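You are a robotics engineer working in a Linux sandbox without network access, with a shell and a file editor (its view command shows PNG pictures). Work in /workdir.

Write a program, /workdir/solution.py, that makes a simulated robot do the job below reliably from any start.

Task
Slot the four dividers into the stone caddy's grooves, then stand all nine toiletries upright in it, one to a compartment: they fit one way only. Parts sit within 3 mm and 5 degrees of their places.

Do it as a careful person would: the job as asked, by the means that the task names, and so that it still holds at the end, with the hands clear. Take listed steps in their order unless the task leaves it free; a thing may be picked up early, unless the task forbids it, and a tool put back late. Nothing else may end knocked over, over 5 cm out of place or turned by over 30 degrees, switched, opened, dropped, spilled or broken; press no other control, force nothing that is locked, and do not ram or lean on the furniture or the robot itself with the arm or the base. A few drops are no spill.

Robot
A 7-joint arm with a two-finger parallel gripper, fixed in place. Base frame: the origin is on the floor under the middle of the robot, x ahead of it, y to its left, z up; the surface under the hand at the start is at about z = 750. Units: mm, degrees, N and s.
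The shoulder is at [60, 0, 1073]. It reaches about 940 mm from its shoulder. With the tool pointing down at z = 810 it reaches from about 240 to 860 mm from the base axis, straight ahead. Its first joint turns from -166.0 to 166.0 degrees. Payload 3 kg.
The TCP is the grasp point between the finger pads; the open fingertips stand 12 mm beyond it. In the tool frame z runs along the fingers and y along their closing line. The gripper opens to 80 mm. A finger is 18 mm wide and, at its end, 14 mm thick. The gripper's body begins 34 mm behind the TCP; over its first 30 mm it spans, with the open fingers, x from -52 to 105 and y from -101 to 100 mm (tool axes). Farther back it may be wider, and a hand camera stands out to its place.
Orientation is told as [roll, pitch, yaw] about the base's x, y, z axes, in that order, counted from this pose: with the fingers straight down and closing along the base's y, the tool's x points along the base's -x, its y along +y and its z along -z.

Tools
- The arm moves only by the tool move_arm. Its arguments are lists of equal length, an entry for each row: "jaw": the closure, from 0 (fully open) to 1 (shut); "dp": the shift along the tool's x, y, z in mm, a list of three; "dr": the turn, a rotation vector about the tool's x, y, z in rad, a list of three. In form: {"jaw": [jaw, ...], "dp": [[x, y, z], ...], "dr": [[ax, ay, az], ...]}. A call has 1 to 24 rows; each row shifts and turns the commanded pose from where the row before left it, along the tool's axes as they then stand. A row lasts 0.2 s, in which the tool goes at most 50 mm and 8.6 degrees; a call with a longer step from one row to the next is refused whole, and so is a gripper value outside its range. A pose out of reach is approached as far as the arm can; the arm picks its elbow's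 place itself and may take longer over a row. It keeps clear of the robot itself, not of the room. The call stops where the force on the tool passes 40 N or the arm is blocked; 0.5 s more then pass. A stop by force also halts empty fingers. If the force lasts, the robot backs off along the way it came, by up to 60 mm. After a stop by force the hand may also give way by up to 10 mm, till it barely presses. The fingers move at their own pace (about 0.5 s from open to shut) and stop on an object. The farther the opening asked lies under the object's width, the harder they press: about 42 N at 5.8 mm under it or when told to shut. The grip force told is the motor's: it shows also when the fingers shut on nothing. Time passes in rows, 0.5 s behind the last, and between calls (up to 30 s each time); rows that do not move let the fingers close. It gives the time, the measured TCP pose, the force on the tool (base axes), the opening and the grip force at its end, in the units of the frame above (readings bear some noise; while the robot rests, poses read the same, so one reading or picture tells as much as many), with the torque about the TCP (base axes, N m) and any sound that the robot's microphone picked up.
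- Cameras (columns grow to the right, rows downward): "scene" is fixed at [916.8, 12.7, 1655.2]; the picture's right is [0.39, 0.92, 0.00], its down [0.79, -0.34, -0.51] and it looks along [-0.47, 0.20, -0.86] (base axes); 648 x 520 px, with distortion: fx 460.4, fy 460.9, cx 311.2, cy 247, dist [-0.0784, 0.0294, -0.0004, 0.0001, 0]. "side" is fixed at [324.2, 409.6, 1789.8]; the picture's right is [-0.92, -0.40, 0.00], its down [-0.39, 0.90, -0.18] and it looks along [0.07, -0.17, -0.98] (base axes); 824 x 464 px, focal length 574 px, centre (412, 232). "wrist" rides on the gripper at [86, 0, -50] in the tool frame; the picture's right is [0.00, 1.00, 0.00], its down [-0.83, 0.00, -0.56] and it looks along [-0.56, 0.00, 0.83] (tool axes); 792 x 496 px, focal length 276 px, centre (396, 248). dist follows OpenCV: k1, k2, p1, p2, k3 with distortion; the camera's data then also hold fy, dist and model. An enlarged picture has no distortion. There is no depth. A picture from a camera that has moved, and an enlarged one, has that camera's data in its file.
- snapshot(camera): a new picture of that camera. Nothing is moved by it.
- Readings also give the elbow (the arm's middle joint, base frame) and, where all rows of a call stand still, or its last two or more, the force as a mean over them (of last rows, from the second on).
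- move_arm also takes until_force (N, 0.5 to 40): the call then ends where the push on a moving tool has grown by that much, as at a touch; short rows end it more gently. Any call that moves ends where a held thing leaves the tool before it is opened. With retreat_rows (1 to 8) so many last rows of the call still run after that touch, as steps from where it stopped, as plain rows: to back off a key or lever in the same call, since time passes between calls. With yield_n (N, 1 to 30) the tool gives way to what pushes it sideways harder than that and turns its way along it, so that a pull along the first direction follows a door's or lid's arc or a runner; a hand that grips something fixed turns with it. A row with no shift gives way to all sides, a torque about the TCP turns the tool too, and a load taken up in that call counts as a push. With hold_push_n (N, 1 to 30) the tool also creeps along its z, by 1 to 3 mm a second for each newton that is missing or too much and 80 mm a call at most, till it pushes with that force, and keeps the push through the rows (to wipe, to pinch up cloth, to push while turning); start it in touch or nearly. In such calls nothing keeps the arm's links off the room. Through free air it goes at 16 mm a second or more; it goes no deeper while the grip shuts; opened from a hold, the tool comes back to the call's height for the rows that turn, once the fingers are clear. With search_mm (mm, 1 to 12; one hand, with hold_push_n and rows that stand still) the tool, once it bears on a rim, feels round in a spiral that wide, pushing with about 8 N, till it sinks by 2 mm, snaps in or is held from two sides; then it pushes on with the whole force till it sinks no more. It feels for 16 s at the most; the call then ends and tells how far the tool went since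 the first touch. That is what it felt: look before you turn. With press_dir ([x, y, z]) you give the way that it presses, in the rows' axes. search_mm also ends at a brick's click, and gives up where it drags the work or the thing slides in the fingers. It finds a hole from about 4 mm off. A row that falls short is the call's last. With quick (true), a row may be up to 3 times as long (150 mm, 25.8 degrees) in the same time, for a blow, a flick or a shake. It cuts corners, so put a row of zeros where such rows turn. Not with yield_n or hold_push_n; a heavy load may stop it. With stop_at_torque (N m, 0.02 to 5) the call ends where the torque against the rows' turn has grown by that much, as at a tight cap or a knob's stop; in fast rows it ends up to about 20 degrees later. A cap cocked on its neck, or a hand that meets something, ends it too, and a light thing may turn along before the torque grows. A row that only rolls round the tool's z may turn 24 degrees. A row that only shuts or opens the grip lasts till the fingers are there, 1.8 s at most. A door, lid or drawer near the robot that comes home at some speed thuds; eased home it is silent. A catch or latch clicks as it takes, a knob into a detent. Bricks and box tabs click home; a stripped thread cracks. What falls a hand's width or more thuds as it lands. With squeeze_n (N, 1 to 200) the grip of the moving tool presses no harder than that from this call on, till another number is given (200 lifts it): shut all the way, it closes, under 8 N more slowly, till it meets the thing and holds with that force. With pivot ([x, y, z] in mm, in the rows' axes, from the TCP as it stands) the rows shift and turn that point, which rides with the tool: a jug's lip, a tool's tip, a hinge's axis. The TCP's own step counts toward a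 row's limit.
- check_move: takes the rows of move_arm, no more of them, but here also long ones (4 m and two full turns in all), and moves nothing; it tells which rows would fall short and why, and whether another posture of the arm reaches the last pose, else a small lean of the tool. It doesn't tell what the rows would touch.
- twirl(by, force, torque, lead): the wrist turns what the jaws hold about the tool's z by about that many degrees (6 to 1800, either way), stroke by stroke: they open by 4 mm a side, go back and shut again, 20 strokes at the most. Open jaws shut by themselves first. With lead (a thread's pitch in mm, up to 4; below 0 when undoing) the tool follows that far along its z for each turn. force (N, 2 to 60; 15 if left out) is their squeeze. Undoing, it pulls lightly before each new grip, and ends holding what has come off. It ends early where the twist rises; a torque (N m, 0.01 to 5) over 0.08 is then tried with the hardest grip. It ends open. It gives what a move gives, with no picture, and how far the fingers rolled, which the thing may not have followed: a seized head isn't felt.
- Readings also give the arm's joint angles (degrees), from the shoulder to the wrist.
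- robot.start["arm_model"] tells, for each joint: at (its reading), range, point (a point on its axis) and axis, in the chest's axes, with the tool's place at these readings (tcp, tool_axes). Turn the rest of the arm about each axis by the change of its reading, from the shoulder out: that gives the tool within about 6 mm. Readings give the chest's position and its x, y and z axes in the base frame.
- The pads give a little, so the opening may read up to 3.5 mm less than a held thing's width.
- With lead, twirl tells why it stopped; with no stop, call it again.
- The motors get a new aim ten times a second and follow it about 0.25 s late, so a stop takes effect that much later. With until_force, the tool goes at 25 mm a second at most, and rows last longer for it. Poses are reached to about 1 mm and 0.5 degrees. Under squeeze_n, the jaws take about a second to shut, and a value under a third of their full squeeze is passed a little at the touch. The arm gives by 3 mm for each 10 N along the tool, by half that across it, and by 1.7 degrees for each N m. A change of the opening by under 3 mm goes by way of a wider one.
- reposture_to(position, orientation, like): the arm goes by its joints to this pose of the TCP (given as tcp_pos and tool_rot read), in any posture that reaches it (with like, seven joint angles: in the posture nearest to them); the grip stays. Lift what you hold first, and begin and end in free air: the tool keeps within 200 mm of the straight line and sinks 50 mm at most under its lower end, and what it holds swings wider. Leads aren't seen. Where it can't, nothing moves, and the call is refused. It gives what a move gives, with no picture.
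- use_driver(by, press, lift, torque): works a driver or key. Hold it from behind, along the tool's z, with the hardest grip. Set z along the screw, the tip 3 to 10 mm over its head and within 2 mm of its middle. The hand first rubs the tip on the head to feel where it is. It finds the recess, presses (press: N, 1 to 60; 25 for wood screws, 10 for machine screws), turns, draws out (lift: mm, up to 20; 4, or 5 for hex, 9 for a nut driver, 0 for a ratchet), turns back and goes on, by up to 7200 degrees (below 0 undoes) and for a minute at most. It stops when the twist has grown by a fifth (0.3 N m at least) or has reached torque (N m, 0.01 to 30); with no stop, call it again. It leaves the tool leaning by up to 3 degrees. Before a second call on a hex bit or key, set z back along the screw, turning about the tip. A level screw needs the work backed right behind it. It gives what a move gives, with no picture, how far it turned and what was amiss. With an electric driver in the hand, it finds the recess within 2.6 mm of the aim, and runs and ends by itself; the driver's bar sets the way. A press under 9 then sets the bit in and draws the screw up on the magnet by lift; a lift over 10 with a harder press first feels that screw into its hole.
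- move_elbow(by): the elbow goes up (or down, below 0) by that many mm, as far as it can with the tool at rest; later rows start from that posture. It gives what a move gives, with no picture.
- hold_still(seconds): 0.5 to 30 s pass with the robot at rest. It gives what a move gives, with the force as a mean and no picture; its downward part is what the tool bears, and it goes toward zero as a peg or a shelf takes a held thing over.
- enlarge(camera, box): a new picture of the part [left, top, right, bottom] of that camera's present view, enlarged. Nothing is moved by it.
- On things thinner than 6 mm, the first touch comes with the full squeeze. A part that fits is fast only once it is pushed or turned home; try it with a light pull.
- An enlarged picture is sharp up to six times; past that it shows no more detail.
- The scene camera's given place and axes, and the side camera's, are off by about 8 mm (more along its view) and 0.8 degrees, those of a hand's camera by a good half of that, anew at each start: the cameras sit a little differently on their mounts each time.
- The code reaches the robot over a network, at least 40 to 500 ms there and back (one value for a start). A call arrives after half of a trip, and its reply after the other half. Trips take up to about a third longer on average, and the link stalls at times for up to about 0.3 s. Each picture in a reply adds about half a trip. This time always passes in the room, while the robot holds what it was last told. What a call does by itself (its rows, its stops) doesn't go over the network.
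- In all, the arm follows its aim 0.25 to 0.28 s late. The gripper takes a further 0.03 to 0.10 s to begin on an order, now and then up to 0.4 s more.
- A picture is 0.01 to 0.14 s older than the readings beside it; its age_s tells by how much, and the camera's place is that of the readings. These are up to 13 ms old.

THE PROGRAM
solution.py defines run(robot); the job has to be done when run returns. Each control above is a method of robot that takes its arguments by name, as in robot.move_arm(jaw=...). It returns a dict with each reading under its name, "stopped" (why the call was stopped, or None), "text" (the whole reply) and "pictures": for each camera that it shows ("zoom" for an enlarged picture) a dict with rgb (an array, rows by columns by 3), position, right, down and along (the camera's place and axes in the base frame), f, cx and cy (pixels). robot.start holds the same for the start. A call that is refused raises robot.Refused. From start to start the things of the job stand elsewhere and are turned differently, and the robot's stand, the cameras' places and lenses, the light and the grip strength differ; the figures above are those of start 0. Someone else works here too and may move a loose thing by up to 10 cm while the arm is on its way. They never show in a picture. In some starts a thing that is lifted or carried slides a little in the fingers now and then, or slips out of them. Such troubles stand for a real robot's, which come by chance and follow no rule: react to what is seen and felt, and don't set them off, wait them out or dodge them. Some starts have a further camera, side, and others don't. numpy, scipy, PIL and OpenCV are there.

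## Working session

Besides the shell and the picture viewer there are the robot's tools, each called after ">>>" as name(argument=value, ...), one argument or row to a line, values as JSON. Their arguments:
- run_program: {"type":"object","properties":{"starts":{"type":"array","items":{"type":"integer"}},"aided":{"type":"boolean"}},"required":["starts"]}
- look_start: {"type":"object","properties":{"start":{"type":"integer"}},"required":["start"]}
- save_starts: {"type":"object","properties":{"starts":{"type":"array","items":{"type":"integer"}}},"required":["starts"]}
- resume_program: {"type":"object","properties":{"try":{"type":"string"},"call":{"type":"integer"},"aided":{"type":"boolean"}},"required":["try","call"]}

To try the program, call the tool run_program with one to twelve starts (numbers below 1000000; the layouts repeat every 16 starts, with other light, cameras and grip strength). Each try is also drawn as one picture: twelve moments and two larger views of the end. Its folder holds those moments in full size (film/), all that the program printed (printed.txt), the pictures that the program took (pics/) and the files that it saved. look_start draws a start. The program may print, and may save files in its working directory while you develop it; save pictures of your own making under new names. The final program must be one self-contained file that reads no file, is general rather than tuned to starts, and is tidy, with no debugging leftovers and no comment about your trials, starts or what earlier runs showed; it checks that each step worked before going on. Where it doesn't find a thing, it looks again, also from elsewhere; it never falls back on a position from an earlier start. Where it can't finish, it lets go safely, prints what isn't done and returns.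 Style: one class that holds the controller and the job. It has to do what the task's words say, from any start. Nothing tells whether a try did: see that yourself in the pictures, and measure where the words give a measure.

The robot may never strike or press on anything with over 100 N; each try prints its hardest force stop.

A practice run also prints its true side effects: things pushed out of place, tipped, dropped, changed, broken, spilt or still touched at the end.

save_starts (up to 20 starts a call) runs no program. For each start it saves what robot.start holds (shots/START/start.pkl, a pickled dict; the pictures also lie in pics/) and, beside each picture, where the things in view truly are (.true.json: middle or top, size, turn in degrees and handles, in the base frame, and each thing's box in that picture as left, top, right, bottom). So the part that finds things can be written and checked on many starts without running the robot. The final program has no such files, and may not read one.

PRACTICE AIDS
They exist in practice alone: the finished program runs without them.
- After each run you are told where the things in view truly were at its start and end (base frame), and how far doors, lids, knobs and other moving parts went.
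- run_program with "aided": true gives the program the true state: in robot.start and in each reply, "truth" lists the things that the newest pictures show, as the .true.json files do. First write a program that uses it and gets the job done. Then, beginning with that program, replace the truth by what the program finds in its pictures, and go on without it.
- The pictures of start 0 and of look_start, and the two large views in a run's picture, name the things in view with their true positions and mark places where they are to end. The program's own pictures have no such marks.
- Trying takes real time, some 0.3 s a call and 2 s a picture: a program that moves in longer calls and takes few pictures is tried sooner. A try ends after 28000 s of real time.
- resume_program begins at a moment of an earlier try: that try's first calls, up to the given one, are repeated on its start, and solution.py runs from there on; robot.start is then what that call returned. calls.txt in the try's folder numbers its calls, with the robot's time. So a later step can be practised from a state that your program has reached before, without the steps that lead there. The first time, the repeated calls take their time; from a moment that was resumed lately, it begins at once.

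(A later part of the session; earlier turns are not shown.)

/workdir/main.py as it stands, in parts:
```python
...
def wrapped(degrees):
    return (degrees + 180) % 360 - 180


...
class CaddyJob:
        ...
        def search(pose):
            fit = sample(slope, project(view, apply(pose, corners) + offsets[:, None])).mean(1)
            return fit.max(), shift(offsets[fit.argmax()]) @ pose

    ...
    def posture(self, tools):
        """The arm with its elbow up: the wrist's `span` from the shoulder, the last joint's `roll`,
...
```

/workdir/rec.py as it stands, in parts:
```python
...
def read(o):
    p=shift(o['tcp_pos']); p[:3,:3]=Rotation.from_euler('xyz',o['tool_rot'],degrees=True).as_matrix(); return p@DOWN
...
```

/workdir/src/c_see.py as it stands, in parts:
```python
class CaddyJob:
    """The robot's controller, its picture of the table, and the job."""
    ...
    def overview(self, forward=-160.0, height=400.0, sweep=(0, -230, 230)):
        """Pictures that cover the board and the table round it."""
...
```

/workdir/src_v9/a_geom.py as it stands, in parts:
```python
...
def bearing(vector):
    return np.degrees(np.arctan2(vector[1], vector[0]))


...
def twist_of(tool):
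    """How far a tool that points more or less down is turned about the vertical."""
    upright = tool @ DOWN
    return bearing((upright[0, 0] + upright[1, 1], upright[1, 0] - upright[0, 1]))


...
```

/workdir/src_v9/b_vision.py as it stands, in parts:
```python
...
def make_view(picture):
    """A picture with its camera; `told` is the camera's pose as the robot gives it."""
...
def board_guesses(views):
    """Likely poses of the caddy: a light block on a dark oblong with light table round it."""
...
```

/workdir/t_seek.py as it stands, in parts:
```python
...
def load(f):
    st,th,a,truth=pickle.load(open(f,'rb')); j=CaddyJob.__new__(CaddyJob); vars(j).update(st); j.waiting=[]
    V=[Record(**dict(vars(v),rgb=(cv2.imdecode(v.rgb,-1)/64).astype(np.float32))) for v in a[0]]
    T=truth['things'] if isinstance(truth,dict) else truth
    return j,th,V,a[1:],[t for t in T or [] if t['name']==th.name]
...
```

```bash
cd /workdir; export OMP_NUM_THREADS=1; cat > t_216.py <<'E'
import pickle,sys,numpy as np,main as M,types
np.set_printoptions(precision=1,suppress=True,linewidth=200)
s=pickle.load(open(f'shots/{sys.argv[1]}/start.pkl','rb'))
print(s['tcp_pos'],s['tool_rot'],s['joint angles'],s['elbow'],s['chest position'])
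print({k:v for k,v in s['arm_model'].items()})
R=types.SimpleNamespace(start=s)
J=M.CaddyJob(R)
views=[M.make_view(p) for p in s['pictures'].values()]
g=M.board_guesses(views)
for x in g: print(x[:3,3],M.bearing(x[:3,0]))
J.caddy=g[0]
print('roll now',J.posture(J.tool).roll, 'shoulder',J.shoulder)
def follow(poses,step=40,**k):
    for p in poses:
        po=J.posture(p); print(p[:3,3],'%.0f'%M.twist_of(p),'span %.0f roll %.0f'%(po.span,po.roll),po.able)
    raise SystemExit
J.follow=follow
J.overview(sweep=(0,))
E
python3 t_216.py 216; grep -n "ROLL_RANGE =\|EASY_SPAN\b.*=" -A1 src/a_geom.py; grep -n "def board_guesses" -A45 src/b_vision.py; cat runs/029_start216/pics/000_wrist.json | head -30
```

```text
[-192.4, 381.1, 1022.4] [0.0, 0.0, 0.0] [46.7, -40.4, 70.8, 136.9, 42.1, 65.8, 91.8] [-122.7, -81.9, 1331.1] [0.1, -0.2, 1072.9]
{'at': [46.7, -40.38, 70.8, 136.86, 42.13, 65.77, 91.77], 'range': [[-164.0, 164.0], [-99.0, 99.0], [-164.0, 164.0], [6.0, 174.0], [-164.0, 164.0], [-33.0, 179.0], [-209.0, 119.0]], 'point': [[60.0, 0.0, 0.0], [60.0, 0.0, 0.0], [-80.4, -149.0, 240.7], [-122.9, -80.5, 258.3], [-189.8, 292.9, 156.6], [-189.8, 292.9, 156.6], [-192.6, 380.9, 49.6]], 'axis': [[0.0, 0.0, 1.0], [-0.7278, 0.6858, 0.0], [-0.4443, -0.4714, 0.7618], [-0.7328, -0.298, -0.6118], [-0.0282, 0.9116, -0.4102], [-0.9995, -0.0309, 0.0001], [-0.0001, 0.0002, -1.0]], 'slides': [False, False, False, False, False, False, False], 'tcp': [-192.6, 380.9, -50.4], 'tool_axes': [[-1.0, -0.0001, 0.0001], [-0.0001, 1.0, 0.0002], [-0.0001, 0.0002, -1.0]]}
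[ 72. 912. 759.] -152.0
[256. 648. 759.] 0.0
[-96. 584. 759.] 28.0
roll now 123.51285390252121 shoulder [  60.1   -0.2 1072.9]
[-302.9  736.2 1024.1] 7 span 749 roll 109 False
[-301.8  734.5 1025.7] 15 span 748 roll 101 False
[-300.5  732.7 1027.4] 22 span 746 roll 94 False
[-299.6  731.8 1029. ] 30 span 746 roll 86 False
[-299.   733.3 1030.7] 37 span 748 roll 79 False
[-296.7  735.5 1032.3] 45 span 750 roll 71 False
[-293.4  738.3 1034. ] 52 span 751 roll 63 False
[-290.3  741.1 1035.7] 60 span 753 roll 56 False
[-285.9  744.9 1037.3] 67 span 754 roll 48 False
[-278.1  751.  1039. ] 74 span 756 roll 40 False
[-269.9  756.4 1040.6] 82 span 758 roll 32 False
[-261.6  761.8 1042.3] 89 span 760 roll 23 False
[-253.4  767.2 1044. ] 97 span 762 roll 15 False
[-245.1  772.5 1045.6] 104 span 764 roll 7 False
[-236.8  777.7 1047.3] 112 span 766 roll -1 False
[-228.4  782.9 1048.9] 119 span 769 roll -9 False
[-220.   788.  1050.6] 127 span 771 roll -17 False
[-211.6  793.1 1052.2] 134 span 773 roll -25 False
[-203.2  798.  1053.9] 142 span 776 roll -33 False
[-194.7  802.9 1055.6] 149 span 778 roll -41 False
[-186.1  807.7 1057.2] 156 span 780 roll -49 False
[-177.5  812.4 1058.9] 164 span 783 roll -58 False
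[-168.8  817.  1060.5] 171 span 785 roll -66 False
[-160.1  821.3 1062.2] 179 span 787 roll -74 False
[-151.1  825.4 1063.8] -174 span 789 roll -82 False
[-142.   829.  1065.5] -166 span 791 roll -90 False
[-132.4  831.9 1067.2] -159 span 792 roll -98 False
[-121.7  832.7 1068.8] -151 span 791 roll -106 False
[-114.   839.1 1070.5] -144 span 796 roll -114 False
[-105.1  843.3 1072.1] -136 span 799 roll -122 False
[ -97.   848.8 1073.8] -129 span 800 roll -130 False
[ -89.3  855.3 1075.5] -122 span 801 roll -138 False
[ -82.2  862.8 1077.1] -114 span 802 roll -146 False
[ -75.5  871.1 1078.8] -107 span 804 roll -154 False
[ -69.2  880.1 1080.4] -99 span 806 roll -162 False
[ -63.2  889.7 1082.1] -92 span 808 roll -170 False
[ -57.4  899.7 1083.7] -84 span 811 roll -178 False
[ -51.8  909.9 1085.4] -77 span 814 roll -186 False
[ -46.   920.  1087.1] -69 span 819 roll -195 False
[ -36.4  922.8 1088.7] -62 span 816 roll -204 False
62:EASY_SPAN, FULL_SPAN = 704.0, 718.5
63:ROLL_RANGE = (-200.0, 110.0)
64-FULL_OPENING, PICK_SLACK, RELEASE_SLACK = 80.0, 12.0, 7.0
281:def board_guesses(views):
282-    """Likely poses of the caddy: a light block on a dark oblong with light table round it."""
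283-    step, count = 8.0, 260
284-    cells = lattice((np.arange(count) - 60) * step, (np.arange(count) - 120) * step, [TABLE_Z + 15])
285-    local = lattice(np.arange(-55, 56) * step, np.arange(-55, 56) * step, [0])
286-    yaws = np.arange(0, 360, 4)
287-    scores = np.zeros((len(yaws), count, count), np.float32)
288-    for view in views:
289-        pixels = project(view, cells)
290-        seen = sample(unobstructed(view), pixels).reshape(count, count)
291-        light = sample(np.log(view.rgb.mean(2) + 5), pixels).reshape(count, count) * seen
292-        for index, yaw in enumerate(yaws):
293-            spots = apply(turn("z", -yaw), local)[:, :2]
294-            beyond = (np.abs(spots - BOARD_MIDDLE) - BOARD_HALF).max(1)
295-            on_caddy = (np.abs(spots) - OUTER_HALF).max(1)
296-            table = (beyond > 5) & (beyond < 60) & (spots[:, 1] > BOARD_MIDDLE[1] - BOARD_HALF[1])
297-            means = []
298-            for region in (on_caddy < 0, table, (beyond < -5) & (on_caddy > 5)):
299-                kernel = (region / region.sum()).reshape(111, 111).astype(np.float32)
300-                share = cv2.filter2D(seen, -1, kernel)
301-                mean = cv2.filter2D(light, -1, kernel) / np.maximum(share, 0.01)
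302-                means.append(np.where(share > 0.6, mean, np.nan))
303-            scores[index] += np.nan_to_num(np.minimum(means[0], means[1]) - means[2])
304-    guesses = []
305-    for _ in range(3):
306-        index, i, j = np.unravel_index(scores.argmax(), scores.shape)
307-        x, y, _ = cells[i * count + j]
308-        guesses.append(shift(x, y, TABLE_Z + BOARD_THICKNESS) @ turn("z", yaws[index]))
309-        scores[:, max(i - 10, 0):i + 11, max(j - 10, 0):j + 11] = -9
310-    return guesses
311-
{"position": [-278.5, 381.1, 1072.3], "right": [0.001, 1.0, -0.0011], "down": [0.827, -0.0003, 0.5624], "along": [0.5624, -0.0015, -0.827], "f": 275.6, "cx": 396.0, "cy": 248.0, "age_s": 0.037}
```

```bash
cd /workdir; export OMP_NUM_THREADS=1; ls shots | wc -l; ls shots | sort -n | tr '\n' ' '; grep -n "move_elbow\|reposture" src/*.py; python3 - <<'E'
import glob,json,numpy as np
for r in ('029_start214','027_start202'):
    calls=[l.split() for l in open(f'runs/{r}/calls.txt')]
    print(r,len(calls))
    prev=0
    for c in calls:
        t=float(c[1]); 
        if c[3]=='move_arm' and t-prev>7.5: print('  long',c[0],c[1],'%.1f'%(t-prev),end=';')
        prev=t
    print()
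E
cat runs/029_start214/printed.txt | head -3; sed -n 262,281p src/b_vision.py
```

```text
17
0 1 2 3 4 5 6 7 8 9 10 11 12 13 14 15 216 029_start214 986
  long 1 8.0 8.0;  long 21 53.0 12.1;  long 465 740.4 7.6;  long 557 910.0 8.5;  long 628 1049.6 8.6;  long 699 1189.7 8.7;
027_start202 709
  long 1 10.8 10.8;  long 21 52.3 8.4;
Setback: the cold cream jar isn't clear to take where it was seen.
Setback: the cotton bud box slipped out of the fingers.
Setback: the nail polish slipped out of the fingers.
        angles = np.arange(0, 2 * np.pi, 0.5 / body.half[0])
        normals = np.c_[np.cos(angles), np.sin(angles), 0 * angles]
        girth = normals * body.half
    else:
        across = np.arange(4 - body.half[1], body.half[1] - 4, 0.5)
        girth = lattice((-body.half[0], body.half[0]), across, [0])
        normals = np.sign(girth) * (1, 0, 0)
    points = apply(thing.pose, girth + heights[:, None, None] * UP)
    pixels = project(view, points)
    facing = np.sum(unit(eye - points) * (normals @ thing.pose[:3, :3].T), -1) > 0.4
    hidden = screened(eye, points.reshape(-1, 3), screens, 4.0).reshape(facing.shape)
    seen = (facing & ~hidden & in_frame(view, pixels)).astype(np.uint8)
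    seen = cv2.erode(seen, np.ones((7, 7), np.uint8))
    light = (40 * np.log(sample(view.rgb, pixels).sum(2) + 30)).clip(0, 255).astype(np.uint8)
    lighter = light.astype(float) - cv2.medianBlur(light, 21)
    ink = seen * ((-lighter if body.colour == "white" else lighter) > 7)
    return ink.sum() / 4, ink.sum(1) @ heights / max(ink.sum(), 1)


def board_guesses(views):
```

View /workdir/runs/029_start214/film.png

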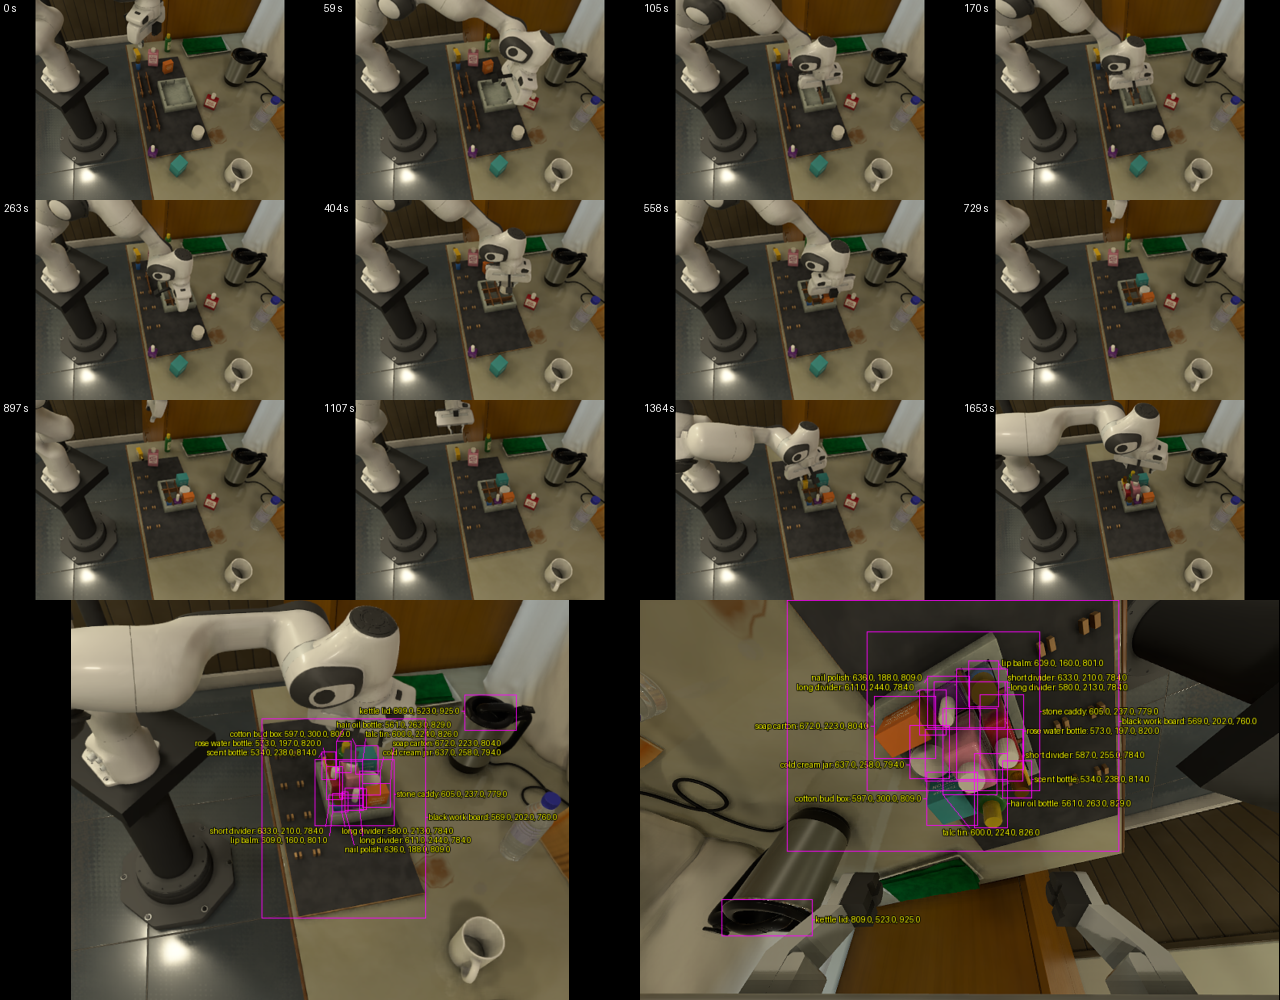

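>>> save_starts(
  starts=[232,248,264,280,296,312,328,344,226,242,258,274,290,306,200,218,234,250,225,241],
)

```text
shots/232: start.pkl, pics/000_scene.true.json, pics/000_wrist.true.json, pics/000_side.true.json
shots/248: start.pkl, pics/000_scene.true.json, pics/000_wrist.true.json, pics/000_side.true.json
shots/264: start.pkl, pics/000_scene.true.json, pics/000_wrist.true.json, pics/000_side.true.json
shots/280: start.pkl, pics/000_scene.true.json, pics/000_wrist.true.json, pics/000_side.true.json
shots/296: start.pkl, pics/000_scene.true.json, pics/000_wrist.true.json, pics/000_side.true.json
shots/312: start.pkl, pics/000_scene.true.json, pics/000_wrist.true.json, pics/000_side.true.json
shots/328: start.pkl, pics/000_scene.true.json, pics/000_wrist.true.json, pics/000_side.true.json
shots/344: start.pkl, pics/000_scene.true.json, pics/000_wrist.true.json, pics/000_side.true.json
shots/226: start.pkl, pics/000_scene.true.json, pics/000_wrist.true.json, pics/000_side.true.json
shots/242: start.pkl, pics/000_scene.true.json, pics/000_wrist.true.json, pics/000_side.true.json
shots/258: start.pkl, pics/000_scene.true.json, pics/000_wrist.true.json, pics/000_side.true.json
shots/274: start.pkl, pics/000_scene.true.json, pics/000_wrist.true.json, pics/000_side.true.json
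shots/290: start.pkl, pics/000_scene.true.json, pics/000_wrist.true.json, pics/000_side.true.json
shots/306: start.pkl, pics/000_scene.true.json, pics/000_wrist.true.json, pics/000_side.true.json
shots/200: start.pkl, pics/000_scene.true.json, pics/000_wrist.true.json, pics/000_side.true.json
shots/218: start.pkl, pics/000_scene.true.json, pics/000_wrist.true.json, pics/000_side.true.json
shots/234: start.pkl, pics/000_scene.true.json, pics/000_wrist.true.json, pics/000_side.true.json
shots/250: start.pkl, pics/000_scene.true.json, pics/000_wrist.true.json, pics/000_side.true.json
shots/225: start.pkl, pics/000_scene.true.json, pics/000_wrist.true.json, pics/000_side.true.json
shots/241: start.pkl, pics/000_scene.true.json, pics/000_wrist.true.json, pics/000_side.true.json
```

```bash
cd /workdir; export OMP_NUM_THREADS=1; cat > t_board.py <<'E'
import pickle,sys,glob,json,re,os,numpy as np,main as M,cv2
from PIL import Image
from main import *
TRUE={}
for n in range(16):
    for f in glob.glob(f'shots/{n}/pics/*.true.json'):
        t=json.load(open(f)); t=t if isinstance(t,list) else t.get('things',t)
        L=[x for x in t if 'long divider' in str(x.get('name'))]
        if len(L)==2:
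            mid=np.mean([x['middle'] for x in L],0); yaw=-45 if abs(L[0]['middle'][0]-L[1]['middle'][0])<190 else 0
            TRUE[n]=(mid[:2]+143*np.array([-np.sin(np.radians(yaw)),np.cos(np.radians(yaw))]),yaw)
def load(d):
    P=[]
    for f in sorted(glob.glob(d+'/pics/000_*.png')):
        j=json.load(open(f[:-4]+'.json')); j['rgb']=np.array(Image.open(f).convert('RGB')); P.append(j)
    return P
def cases():
    seen={}
    for d in sorted(glob.glob('runs/*_start*'))+glob.glob('shots/*'):
        n=int(re.search(r'(\d+)$',d)[1])
        if d.startswith('shots'): seen[n]=d
        elif n not in seen and glob.glob(d+'/pics/000_scene.png'): seen[n]=d
    return sorted(seen.items())
def views_of(d):
    if d.startswith('shots'): return [make_view(p) for p in pickle.load(open(d+'/start.pkl','rb'))['pictures'].values()]
    return [make_view(p) for p in load(d)]
if __name__=='__main__':
    C=cases()[int(sys.argv[1])::2]
    for n,d in C:
        V=views_of(d); G=board_guesses(V,np.array([60,0,1073.]))
        t,y=TRUE[n%16]
        print(n,len(V),*['%s %.2f'%('OK' if norm(g[:2,3]-t)<35 and abs(wrapped(bearing(g[:3,0])-y))<9 else '(%d,%d,%d)'%(g[0,3],g[1,3],bearing(g[:3,0])),s) for g,s in zip(G,M.SC)],flush=True)
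E
python3 - <<'E'
s=open('main.py').read()
s=s.replace("def board_guesses(views):","SC=[]\ndef board_guesses(views,shoulder):").replace("    guesses = []\n    for _ in range(3):\n        index, i, j","    guesses = []; SC.clear()\n    for _ in range(3):\n        SC.append(scores.max())\n        index, i, j")
open('main.py','w').write(s)
E
python3 -c "
import t_board as T; print(len(T.cases()), {k:(v[0].round().tolist(),v[1]) for k,v in T.TRUE.items()})"; (timeout 100 python3 t_board.py 0 > b0.txt & timeout 100 python3 t_board.py 1 > b1.txt; wait); sort -n b0.txt b1.txt | awk '{print $0}' | awk '{ if ($3!="OK" || $4-$6<0.6*$4) print }'; cat b0.txt b1.txt | wc -l
```

```text
0Traceback (most recent call last):
  File "<string>", line 2, in <module>
    import t_board as T; print(len(T.cases()), {k:(v[0].round().tolist(),v[1]) for k,v in T.TRUE.items()})
    ^^^^^^^^^^^^^^^^^^^
  File "/workdir/t_board.py", line 10, in <module>
    mid=np.mean([x['middle'] for x in L],0); yaw=-45 if abs(L[0]['middle'][0]-L[1]['middle'][0])<190 else 0
                 ~^^^^^^^^^^
KeyError: 'middle'
Traceback (most recent call last):
  File "/workdir/t_board.py", line 10, in <module>
    mid=np.mean([x['middle'] for x in L],0); yaw=-45 if abs(L[0]['middle'][0]-L[1]['middle'][0])<190 else 0
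                 ~^^^^^^^^^^
KeyError: 'middle'
Traceback (most recent call last):
  File "/workdir/t_board.py", line 10, in <module>
    mid=np.mean([x['middle'] for x in L],0); yaw=-45 if abs(L[0]['middle'][0]-L[1]['middle'][0])<190 else 0
                 ~^^^^^^^^^^
KeyError: 'middle'
```

```bash
cd /workdir; python3 - <<'E'
import glob,json,numpy as np,os
import main as M
r='029_start214'
calls=[l.split() for l in open(f'runs/{r}/calls.txt')]
prev=0
for c in calls[545:640]:
    t=float(c[1]); f=glob.glob(f'runs/{r}/pics/{int(c[0]):03d}_*.json'); s=''
    if f and c[3]!='move_arm':
        j=json.load(open(f[0])); s=str(np.round(j['position']))+str(np.round(j['along'],2))
    print(c[0],c[3][:4],'%.1f'%(t-prev),s,end=' | ' if not s else '\n'); prev=t
E
```

```text
546 enla 882.3  | 547 move 2.2  | 548 enla 0.1  | 549 move 3.7  | 550 enla 0.1  | 551 move 6.3  | 552 snap 0.1  | 553 move 2.7  | 554 snap 0.0  | 555 move 3.9  | 556 snap 0.1  | 557 move 8.5  | 558 snap 0.1  | 559 move 1.3  | 560 move 1.4  | 561 move 4.8  | 562 snap 0.1  | 563 move 1.7  | 564 move 1.4  | 565 move 1.4  | 566 move 1.4  | 567 move 1.4  | 568 move 1.1  | 569 enla 0.1  | 570 move 3.4  | 571 move 5.4  | 572 move 0.9  | 573 enla 0.1  | 574 move 1.5  | 575 move 5.9  | 576 move 1.4  | 577 move 1.4  | 578 move 1.3  | 579 move 1.4  | 580 move 1.4  | 581 move 1.4  | 582 move 1.4  | 583 move 1.0  | 584 move 3.2  | 585 move 1.2  | 586 enla 0.0  | 587 move 2.4  | 588 move 2.6  | 589 snap 0.2  | 590 move 1.3  | 591 move 1.4  | 592 move 4.9  | 593 snap 0.1  | 594 move 1.6  | 595 move 1.4  | 596 move 1.4  | 597 move 1.4  | 598 move 1.4  | 599 move 1.2  | 600 enla 0.1 [ 357.  391. 1047.][ 0.1   0.19 -0.98]
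601 move 2.7  | 602 move 5.4  | 603 move 3.1  | 604 enla 0.1 [384. 313. 997.][-0.58  0.38 -0.72]
605 move 1.1  | 606 move 5.3  | 607 move 2.0  | 608 move 1.1  | 609 move 3.0  | 610 move 1.2  | 611 enla 0.1 [ 653.  -39. 1159.][ 0.23  0.23 -0.95]
612 move 5.6  | 613 move 5.4  | 614 move 0.9  | 615 enla 0.1  | 616 move 4.5  | 617 enla 0.1 [205. 437. 862.][ 0.46 -0.32 -0.83]
618 move 2.2  | 619 enla 0.1  | 620 move 3.7  | 621 enla 0.1  | 622 move 6.5  | 623 snap 0.1  | 624 move 2.7  | 625 snap 0.1  | 626 move 3.8  | 627 snap 0.1  | 628 move 8.6  | 629 snap 0.1  | 630 move 1.3  | 631 move 1.4  | 632 move 4.8  | 633 snap 0.1  | 634 move 1.7  | 635 move 1.4  | 636 move 1.4  | 637 move 1.3  | 638 move 1.4  | 639 move 1.4  | 640 enla 0.1  | 
```

```bash
cd /workdir; export OMP_NUM_THREADS=1; python3 - <<'E'
s=open('t_board.py').read()
a=s.index("for n in range(16):"); b=s.index("def load")
s=s[:a]+'''TRUE={(n-200+8)%16:(np.array(p[:2]),p[2]) for n,p in zip(range(200,216),[(260,645,0),(605,308,-45),(746,379,-45),(640,272,-45),(675,237,-45),(675,379,-45),(711,272,-45),(711,343,-45),(569,273,-45),(640,272,-45),(310,695,0),(605,308,-45),(675,237,-45),(675,237,-45),(605,237,-45),(640,343,-45)])}
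'''+s[b:]
open('t_board.py','w').write(s)
E
(timeout 130 python3 t_board.py 0 > b0.txt & timeout 130 python3 t_board.py 1 > b1.txt; wait); sort -n b0.txt b1.txt | awk '{ if ($3!="OK" || $4-$6<0.5*$4) print }'; cat b0.txt b1.txt | wc -l; python3 - <<'E'
import glob,json,numpy as np,os
r='029_start214'
F=sorted(glob.glob(f'runs/{r}/pics/*.json'),key=lambda s:int(os.path.basename(s).split('_')[0]))
for f in F:
    k=int(os.path.basename(f).split('_')[0])
    if 575<k<790:
        j=json.load(open(f)); print(os.path.basename(f)[:-5],np.round(j['position']).astype(int),np.round(j['along'],2),np.round(j['right'],2))
E
```

```text
0 3 OK 1.87 (616,608,152) 1.46 (248,464,-12) 1.09
1 3 OK 1.98 (664,888,-104) 1.46 (584,536,-100) 1.34
2 3 OK 1.70 (128,1008,-152) 1.56 (-120,760,-116) 1.34
3 3 OK 1.92 (768,-24,-91) 1.20 (352,640,-172) 1.07
4 3 OK 1.91 (760,848,-112) 1.38 (664,528,-104) 1.23
5 3 OK 1.93 (696,528,180) 1.34 (824,-96,-116) 1.18
6 3 OK 2.27 (544,496,-91) 1.21 (440,16,164) 1.03
7 3 OK 1.83 (720,928,-136) 1.47 (672,688,168) 1.41
8 3 OK 1.78 (616,616,-131) 0.98 (-48,400,64) 0.78
9 3 OK 1.94 (752,-32,-96) 1.09 (704,344,-68) 1.00
10 3 OK 1.94 (768,712,156) 1.31 (760,464,-23) 0.97
11 3 OK 1.98 (656,568,144) 1.20 (376,616,-160) 1.19
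12 3 OK 1.92 (720,568,168) 1.34 (432,568,-172) 1.31
13 3 OK 2.08 (728,720,156) 1.49 (712,464,-28) 1.02
14 3 OK 1.75 (800,608,164) 1.37 (736,904,-87) 1.32
15 3 OK 1.94 (784,680,160) 1.42 (720,432,-28) 1.21
19 3 OK 1.95 (632,392,-28) 1.04 (776,-32,-84) 1.03
20 3 OK 1.91 (720,320,-23) 1.16 (816,-120,-87) 1.02
24 3 OK 2.04 (48,928,-152) 1.57 (24,776,-55) 1.13
32 3 OK 2.05 (664,296,-64) 1.16 (512,512,-104) 1.05
33 3 OK 1.94 (784,-56,-104) 1.19 (688,632,164) 1.11
34 3 OK 1.20 (112,984,-152) 1.16 (176,-8,64) 1.03
35 3 OK 2.01 (680,904,-116) 1.43 (648,640,164) 1.32
36 3 OK 1.99 (712,320,-23) 1.22 (872,-120,-80) 0.90
37 3 OK 2.10 (704,328,-28) 1.17 (-384,-536,72) 1.11
39 3 OK 2.12 (792,0,-91) 1.60 (880,-8,-104) 1.00
40 3 OK 1.97 (248,728,20) 1.00 (608,480,-51) 0.92
41 3 OK 1.95 (-96,32,-152) 1.00 (616,392,-48) 1.00
42 3 OK 1.56 (800,784,160) 1.17 (920,88,-84) 1.17
43 3 OK 2.25 (-24,-168,16) 1.24 (288,296,48) 1.19
44 3 OK 2.00 (728,584,164) 1.41 (440,552,-164) 1.38
45 3 OK 2.16 (864,56,-84) 1.10 (720,464,-23) 1.02
46 3 OK 1.99 (-480,-104,0) 1.37 (768,888,-104) 1.25
47 3 OK 1.63 (480,184,124) 1.00 (744,960,-120) 1.00
54 3 (752,-104,-112) 1.27 OK 1.14 (288,392,8) 1.12
56 3 OK 1.33 (-72,496,56) 1.19 (592,504,-51) 1.13
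58 3 OK 1.84 (856,888,12) 1.48 (1216,912,-4) 1.18
59 3 OK 1.92 (648,592,140) 1.49 (536,520,-100) 1.16
61 3 OK 1.98 (840,56,-84) 1.14 (776,400,-64) 0.99
62 3 OK 1.89 (1136,768,4) 1.31 (776,624,168) 1.29
63 3 OK 1.82 (1008,512,144) 1.05 (824,16,-104) 1.01
64 3 OK 1.94 (728,-32,-80) 1.04 (664,312,-23) 0.95
65 3 OK 1.99 (816,-72,-116) 1.37 (664,352,-23) 1.07
66 3 OK 2.08 (272,448,172) 1.18 (640,592,-44) 1.14
46
582_zoom [271 367 877] [ 0.2  -0.14 -0.97] [-0.57 -0.82  0.  ]
587_zoom [187 445 922] [ 0.49 -0.35 -0.8 ] [0.59 0.81 0.  ]
594_zoom [187 444 962] [ 0.49 -0.35 -0.8 ] [0.58 0.81 0.  ]
598_zoom [137 444 998] [ 0.64 -0.27 -0.72] [ 0.39  0.92 -0.  ]
600_zoom [ 357  391 1047] [ 0.1   0.19 -0.98] [-0.88  0.47 -0.  ]
602_zoom [200 266 998] [ 0.33  0.61 -0.72] [-0.88  0.47 -0.  ]
604_zoom [384 313 997] [-0.58  0.38 -0.72] [-0.54 -0.84  0.  ]
606_wrist [ 491  126 1157] [ 0.24  0.24 -0.94] [-0.71  0.71 -0.  ]
609_wrist [ 329  290 1161] [ 0.23  0.23 -0.95] [-0.71  0.71 -0.  ]
611_wrist [ 653  -39 1159] [ 0.23  0.23 -0.95] [-0.71  0.71 -0.  ]
613_wrist [202 436 969] [ 0.46 -0.32 -0.83] [0.58 0.81 0.  ]
617_wrist [205 437 862] [ 0.46 -0.32 -0.83] [0.58 0.81 0.  ]
624_zoom [202 436 830] [ 0.46 -0.32 -0.83] [0.58 0.81 0.  ]
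628_zoom [328 313 975] [-0.39  0.4  -0.83] [-0.71 -0.7  -0.  ]
642_zoom [327 312 966] [-0.39  0.4  -0.83] [-0.71 -0.71 -0.  ]
645_wrist [ 272  369 1017] [ 0.18 -0.17 -0.97] [-0.71 -0.71 -0.01]
649_wrist [272 369 909] [ 0.17 -0.17 -0.97] [-0.71 -0.7   0.  ]
656_zoom [272 370 878] [ 0.17 -0.17 -0.97] [-0.71 -0.7   0.  ]
660_zoom [186 448 918] [ 0.51 -0.36 -0.78] [ 0.58  0.82 -0.  ]
668_zoom [185 447 960] [ 0.51 -0.36 -0.78] [0.58 0.82 0.  ]
672_zoom [134 445 997] [ 0.65 -0.27 -0.71] [0.38 0.92 0.01]
674_zoom [ 358  391 1048] [ 0.1   0.19 -0.98] [-0.89  0.46  0.  ]
676_zoom [200 268 997] [ 0.33  0.62 -0.72] [-0.89  0.46 -0.  ]
678_zoom [382 315 998] [-0.58  0.38 -0.72] [-0.54 -0.84 -0.01]
680_wrist [ 493  125 1159] [ 0.23  0.23 -0.94] [-0.71  0.71 -0.  ]
682_wrist [ 330  289 1157] [ 0.23  0.23 -0.94] [-0.71  0.71 -0.  ]
684_wrist [ 653  -39 1158] [ 0.23  0.23 -0.94] [-0.71  0.71 -0.  ]
686_wrist [203 436 970] [ 0.46 -0.32 -0.83] [ 0.57  0.82 -0.  ]
691_wrist [203 436 863] [ 0.46 -0.33 -0.83] [ 0.58  0.81 -0.  ]
698_zoom [202 436 830] [ 0.46 -0.32 -0.83] [0.58 0.81 0.  ]
702_zoom [327 313 977] [-0.39  0.41 -0.83] [-0.72 -0.7  -0.01]
715_zoom [326 312 966] [-0.39  0.4  -0.83] [-0.71 -0.71 -0.  ]
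718_wrist [ 270  370 1017] [ 0.18 -0.17 -0.97] [-0.71 -0.71 -0.01]
723_wrist [269 370 910] [ 0.17 -0.18 -0.97] [-0.72 -0.7   0.  ]
730_zoom [271 371 878] [ 0.17 -0.18 -0.97] [-0.72 -0.7   0.  ]
734_zoom [185 448 920] [ 0.51 -0.36 -0.78] [0.58 0.82 0.  ]
741_zoom [186 448 958] [ 0.51 -0.35 -0.78] [0.57 0.82 0.  ]
745_zoom [135 445 997] [ 0.65 -0.27 -0.71] [0.38 0.92 0.  ]
747_zoom [ 359  393 1048] [ 0.1   0.19 -0.98] [-0.89  0.47 -0.  ]
749_zoom [200 269 997] [ 0.32  0.62 -0.72] [-0.89  0.47  0.  ]
752_zoom [382 315 999] [-0.58  0.38 -0.72] [-0.54 -0.84 -0.01]
754_wrist [ 490  124 1159] [ 0.24  0.23 -0.94] [-0.7   0.71 -0.  ]
756_wrist [ 332  287 1159] [ 0.23  0.23 -0.95] [-0.7   0.71  0.  ]
758_wrist [ 653  -37 1161] [ 0.23  0.23 -0.95] [-0.7   0.71  0.  ]
760_wrist [200 435 966] [ 0.47 -0.32 -0.82] [0.57 0.82 0.01]
764_wrist [202 436 861] [ 0.46 -0.32 -0.83] [0.57 0.82 0.  ]
771_zoom [202 436 830] [ 0.46 -0.32 -0.83] [0.57 0.82 0.  ]
775_zoom [326 312 974] [-0.4   0.4  -0.82] [-0.71 -0.7   0.  ]
789_zoom [327 313 965] [-0.4   0.4  -0.83] [-0.71 -0.71 -0.  ]
```

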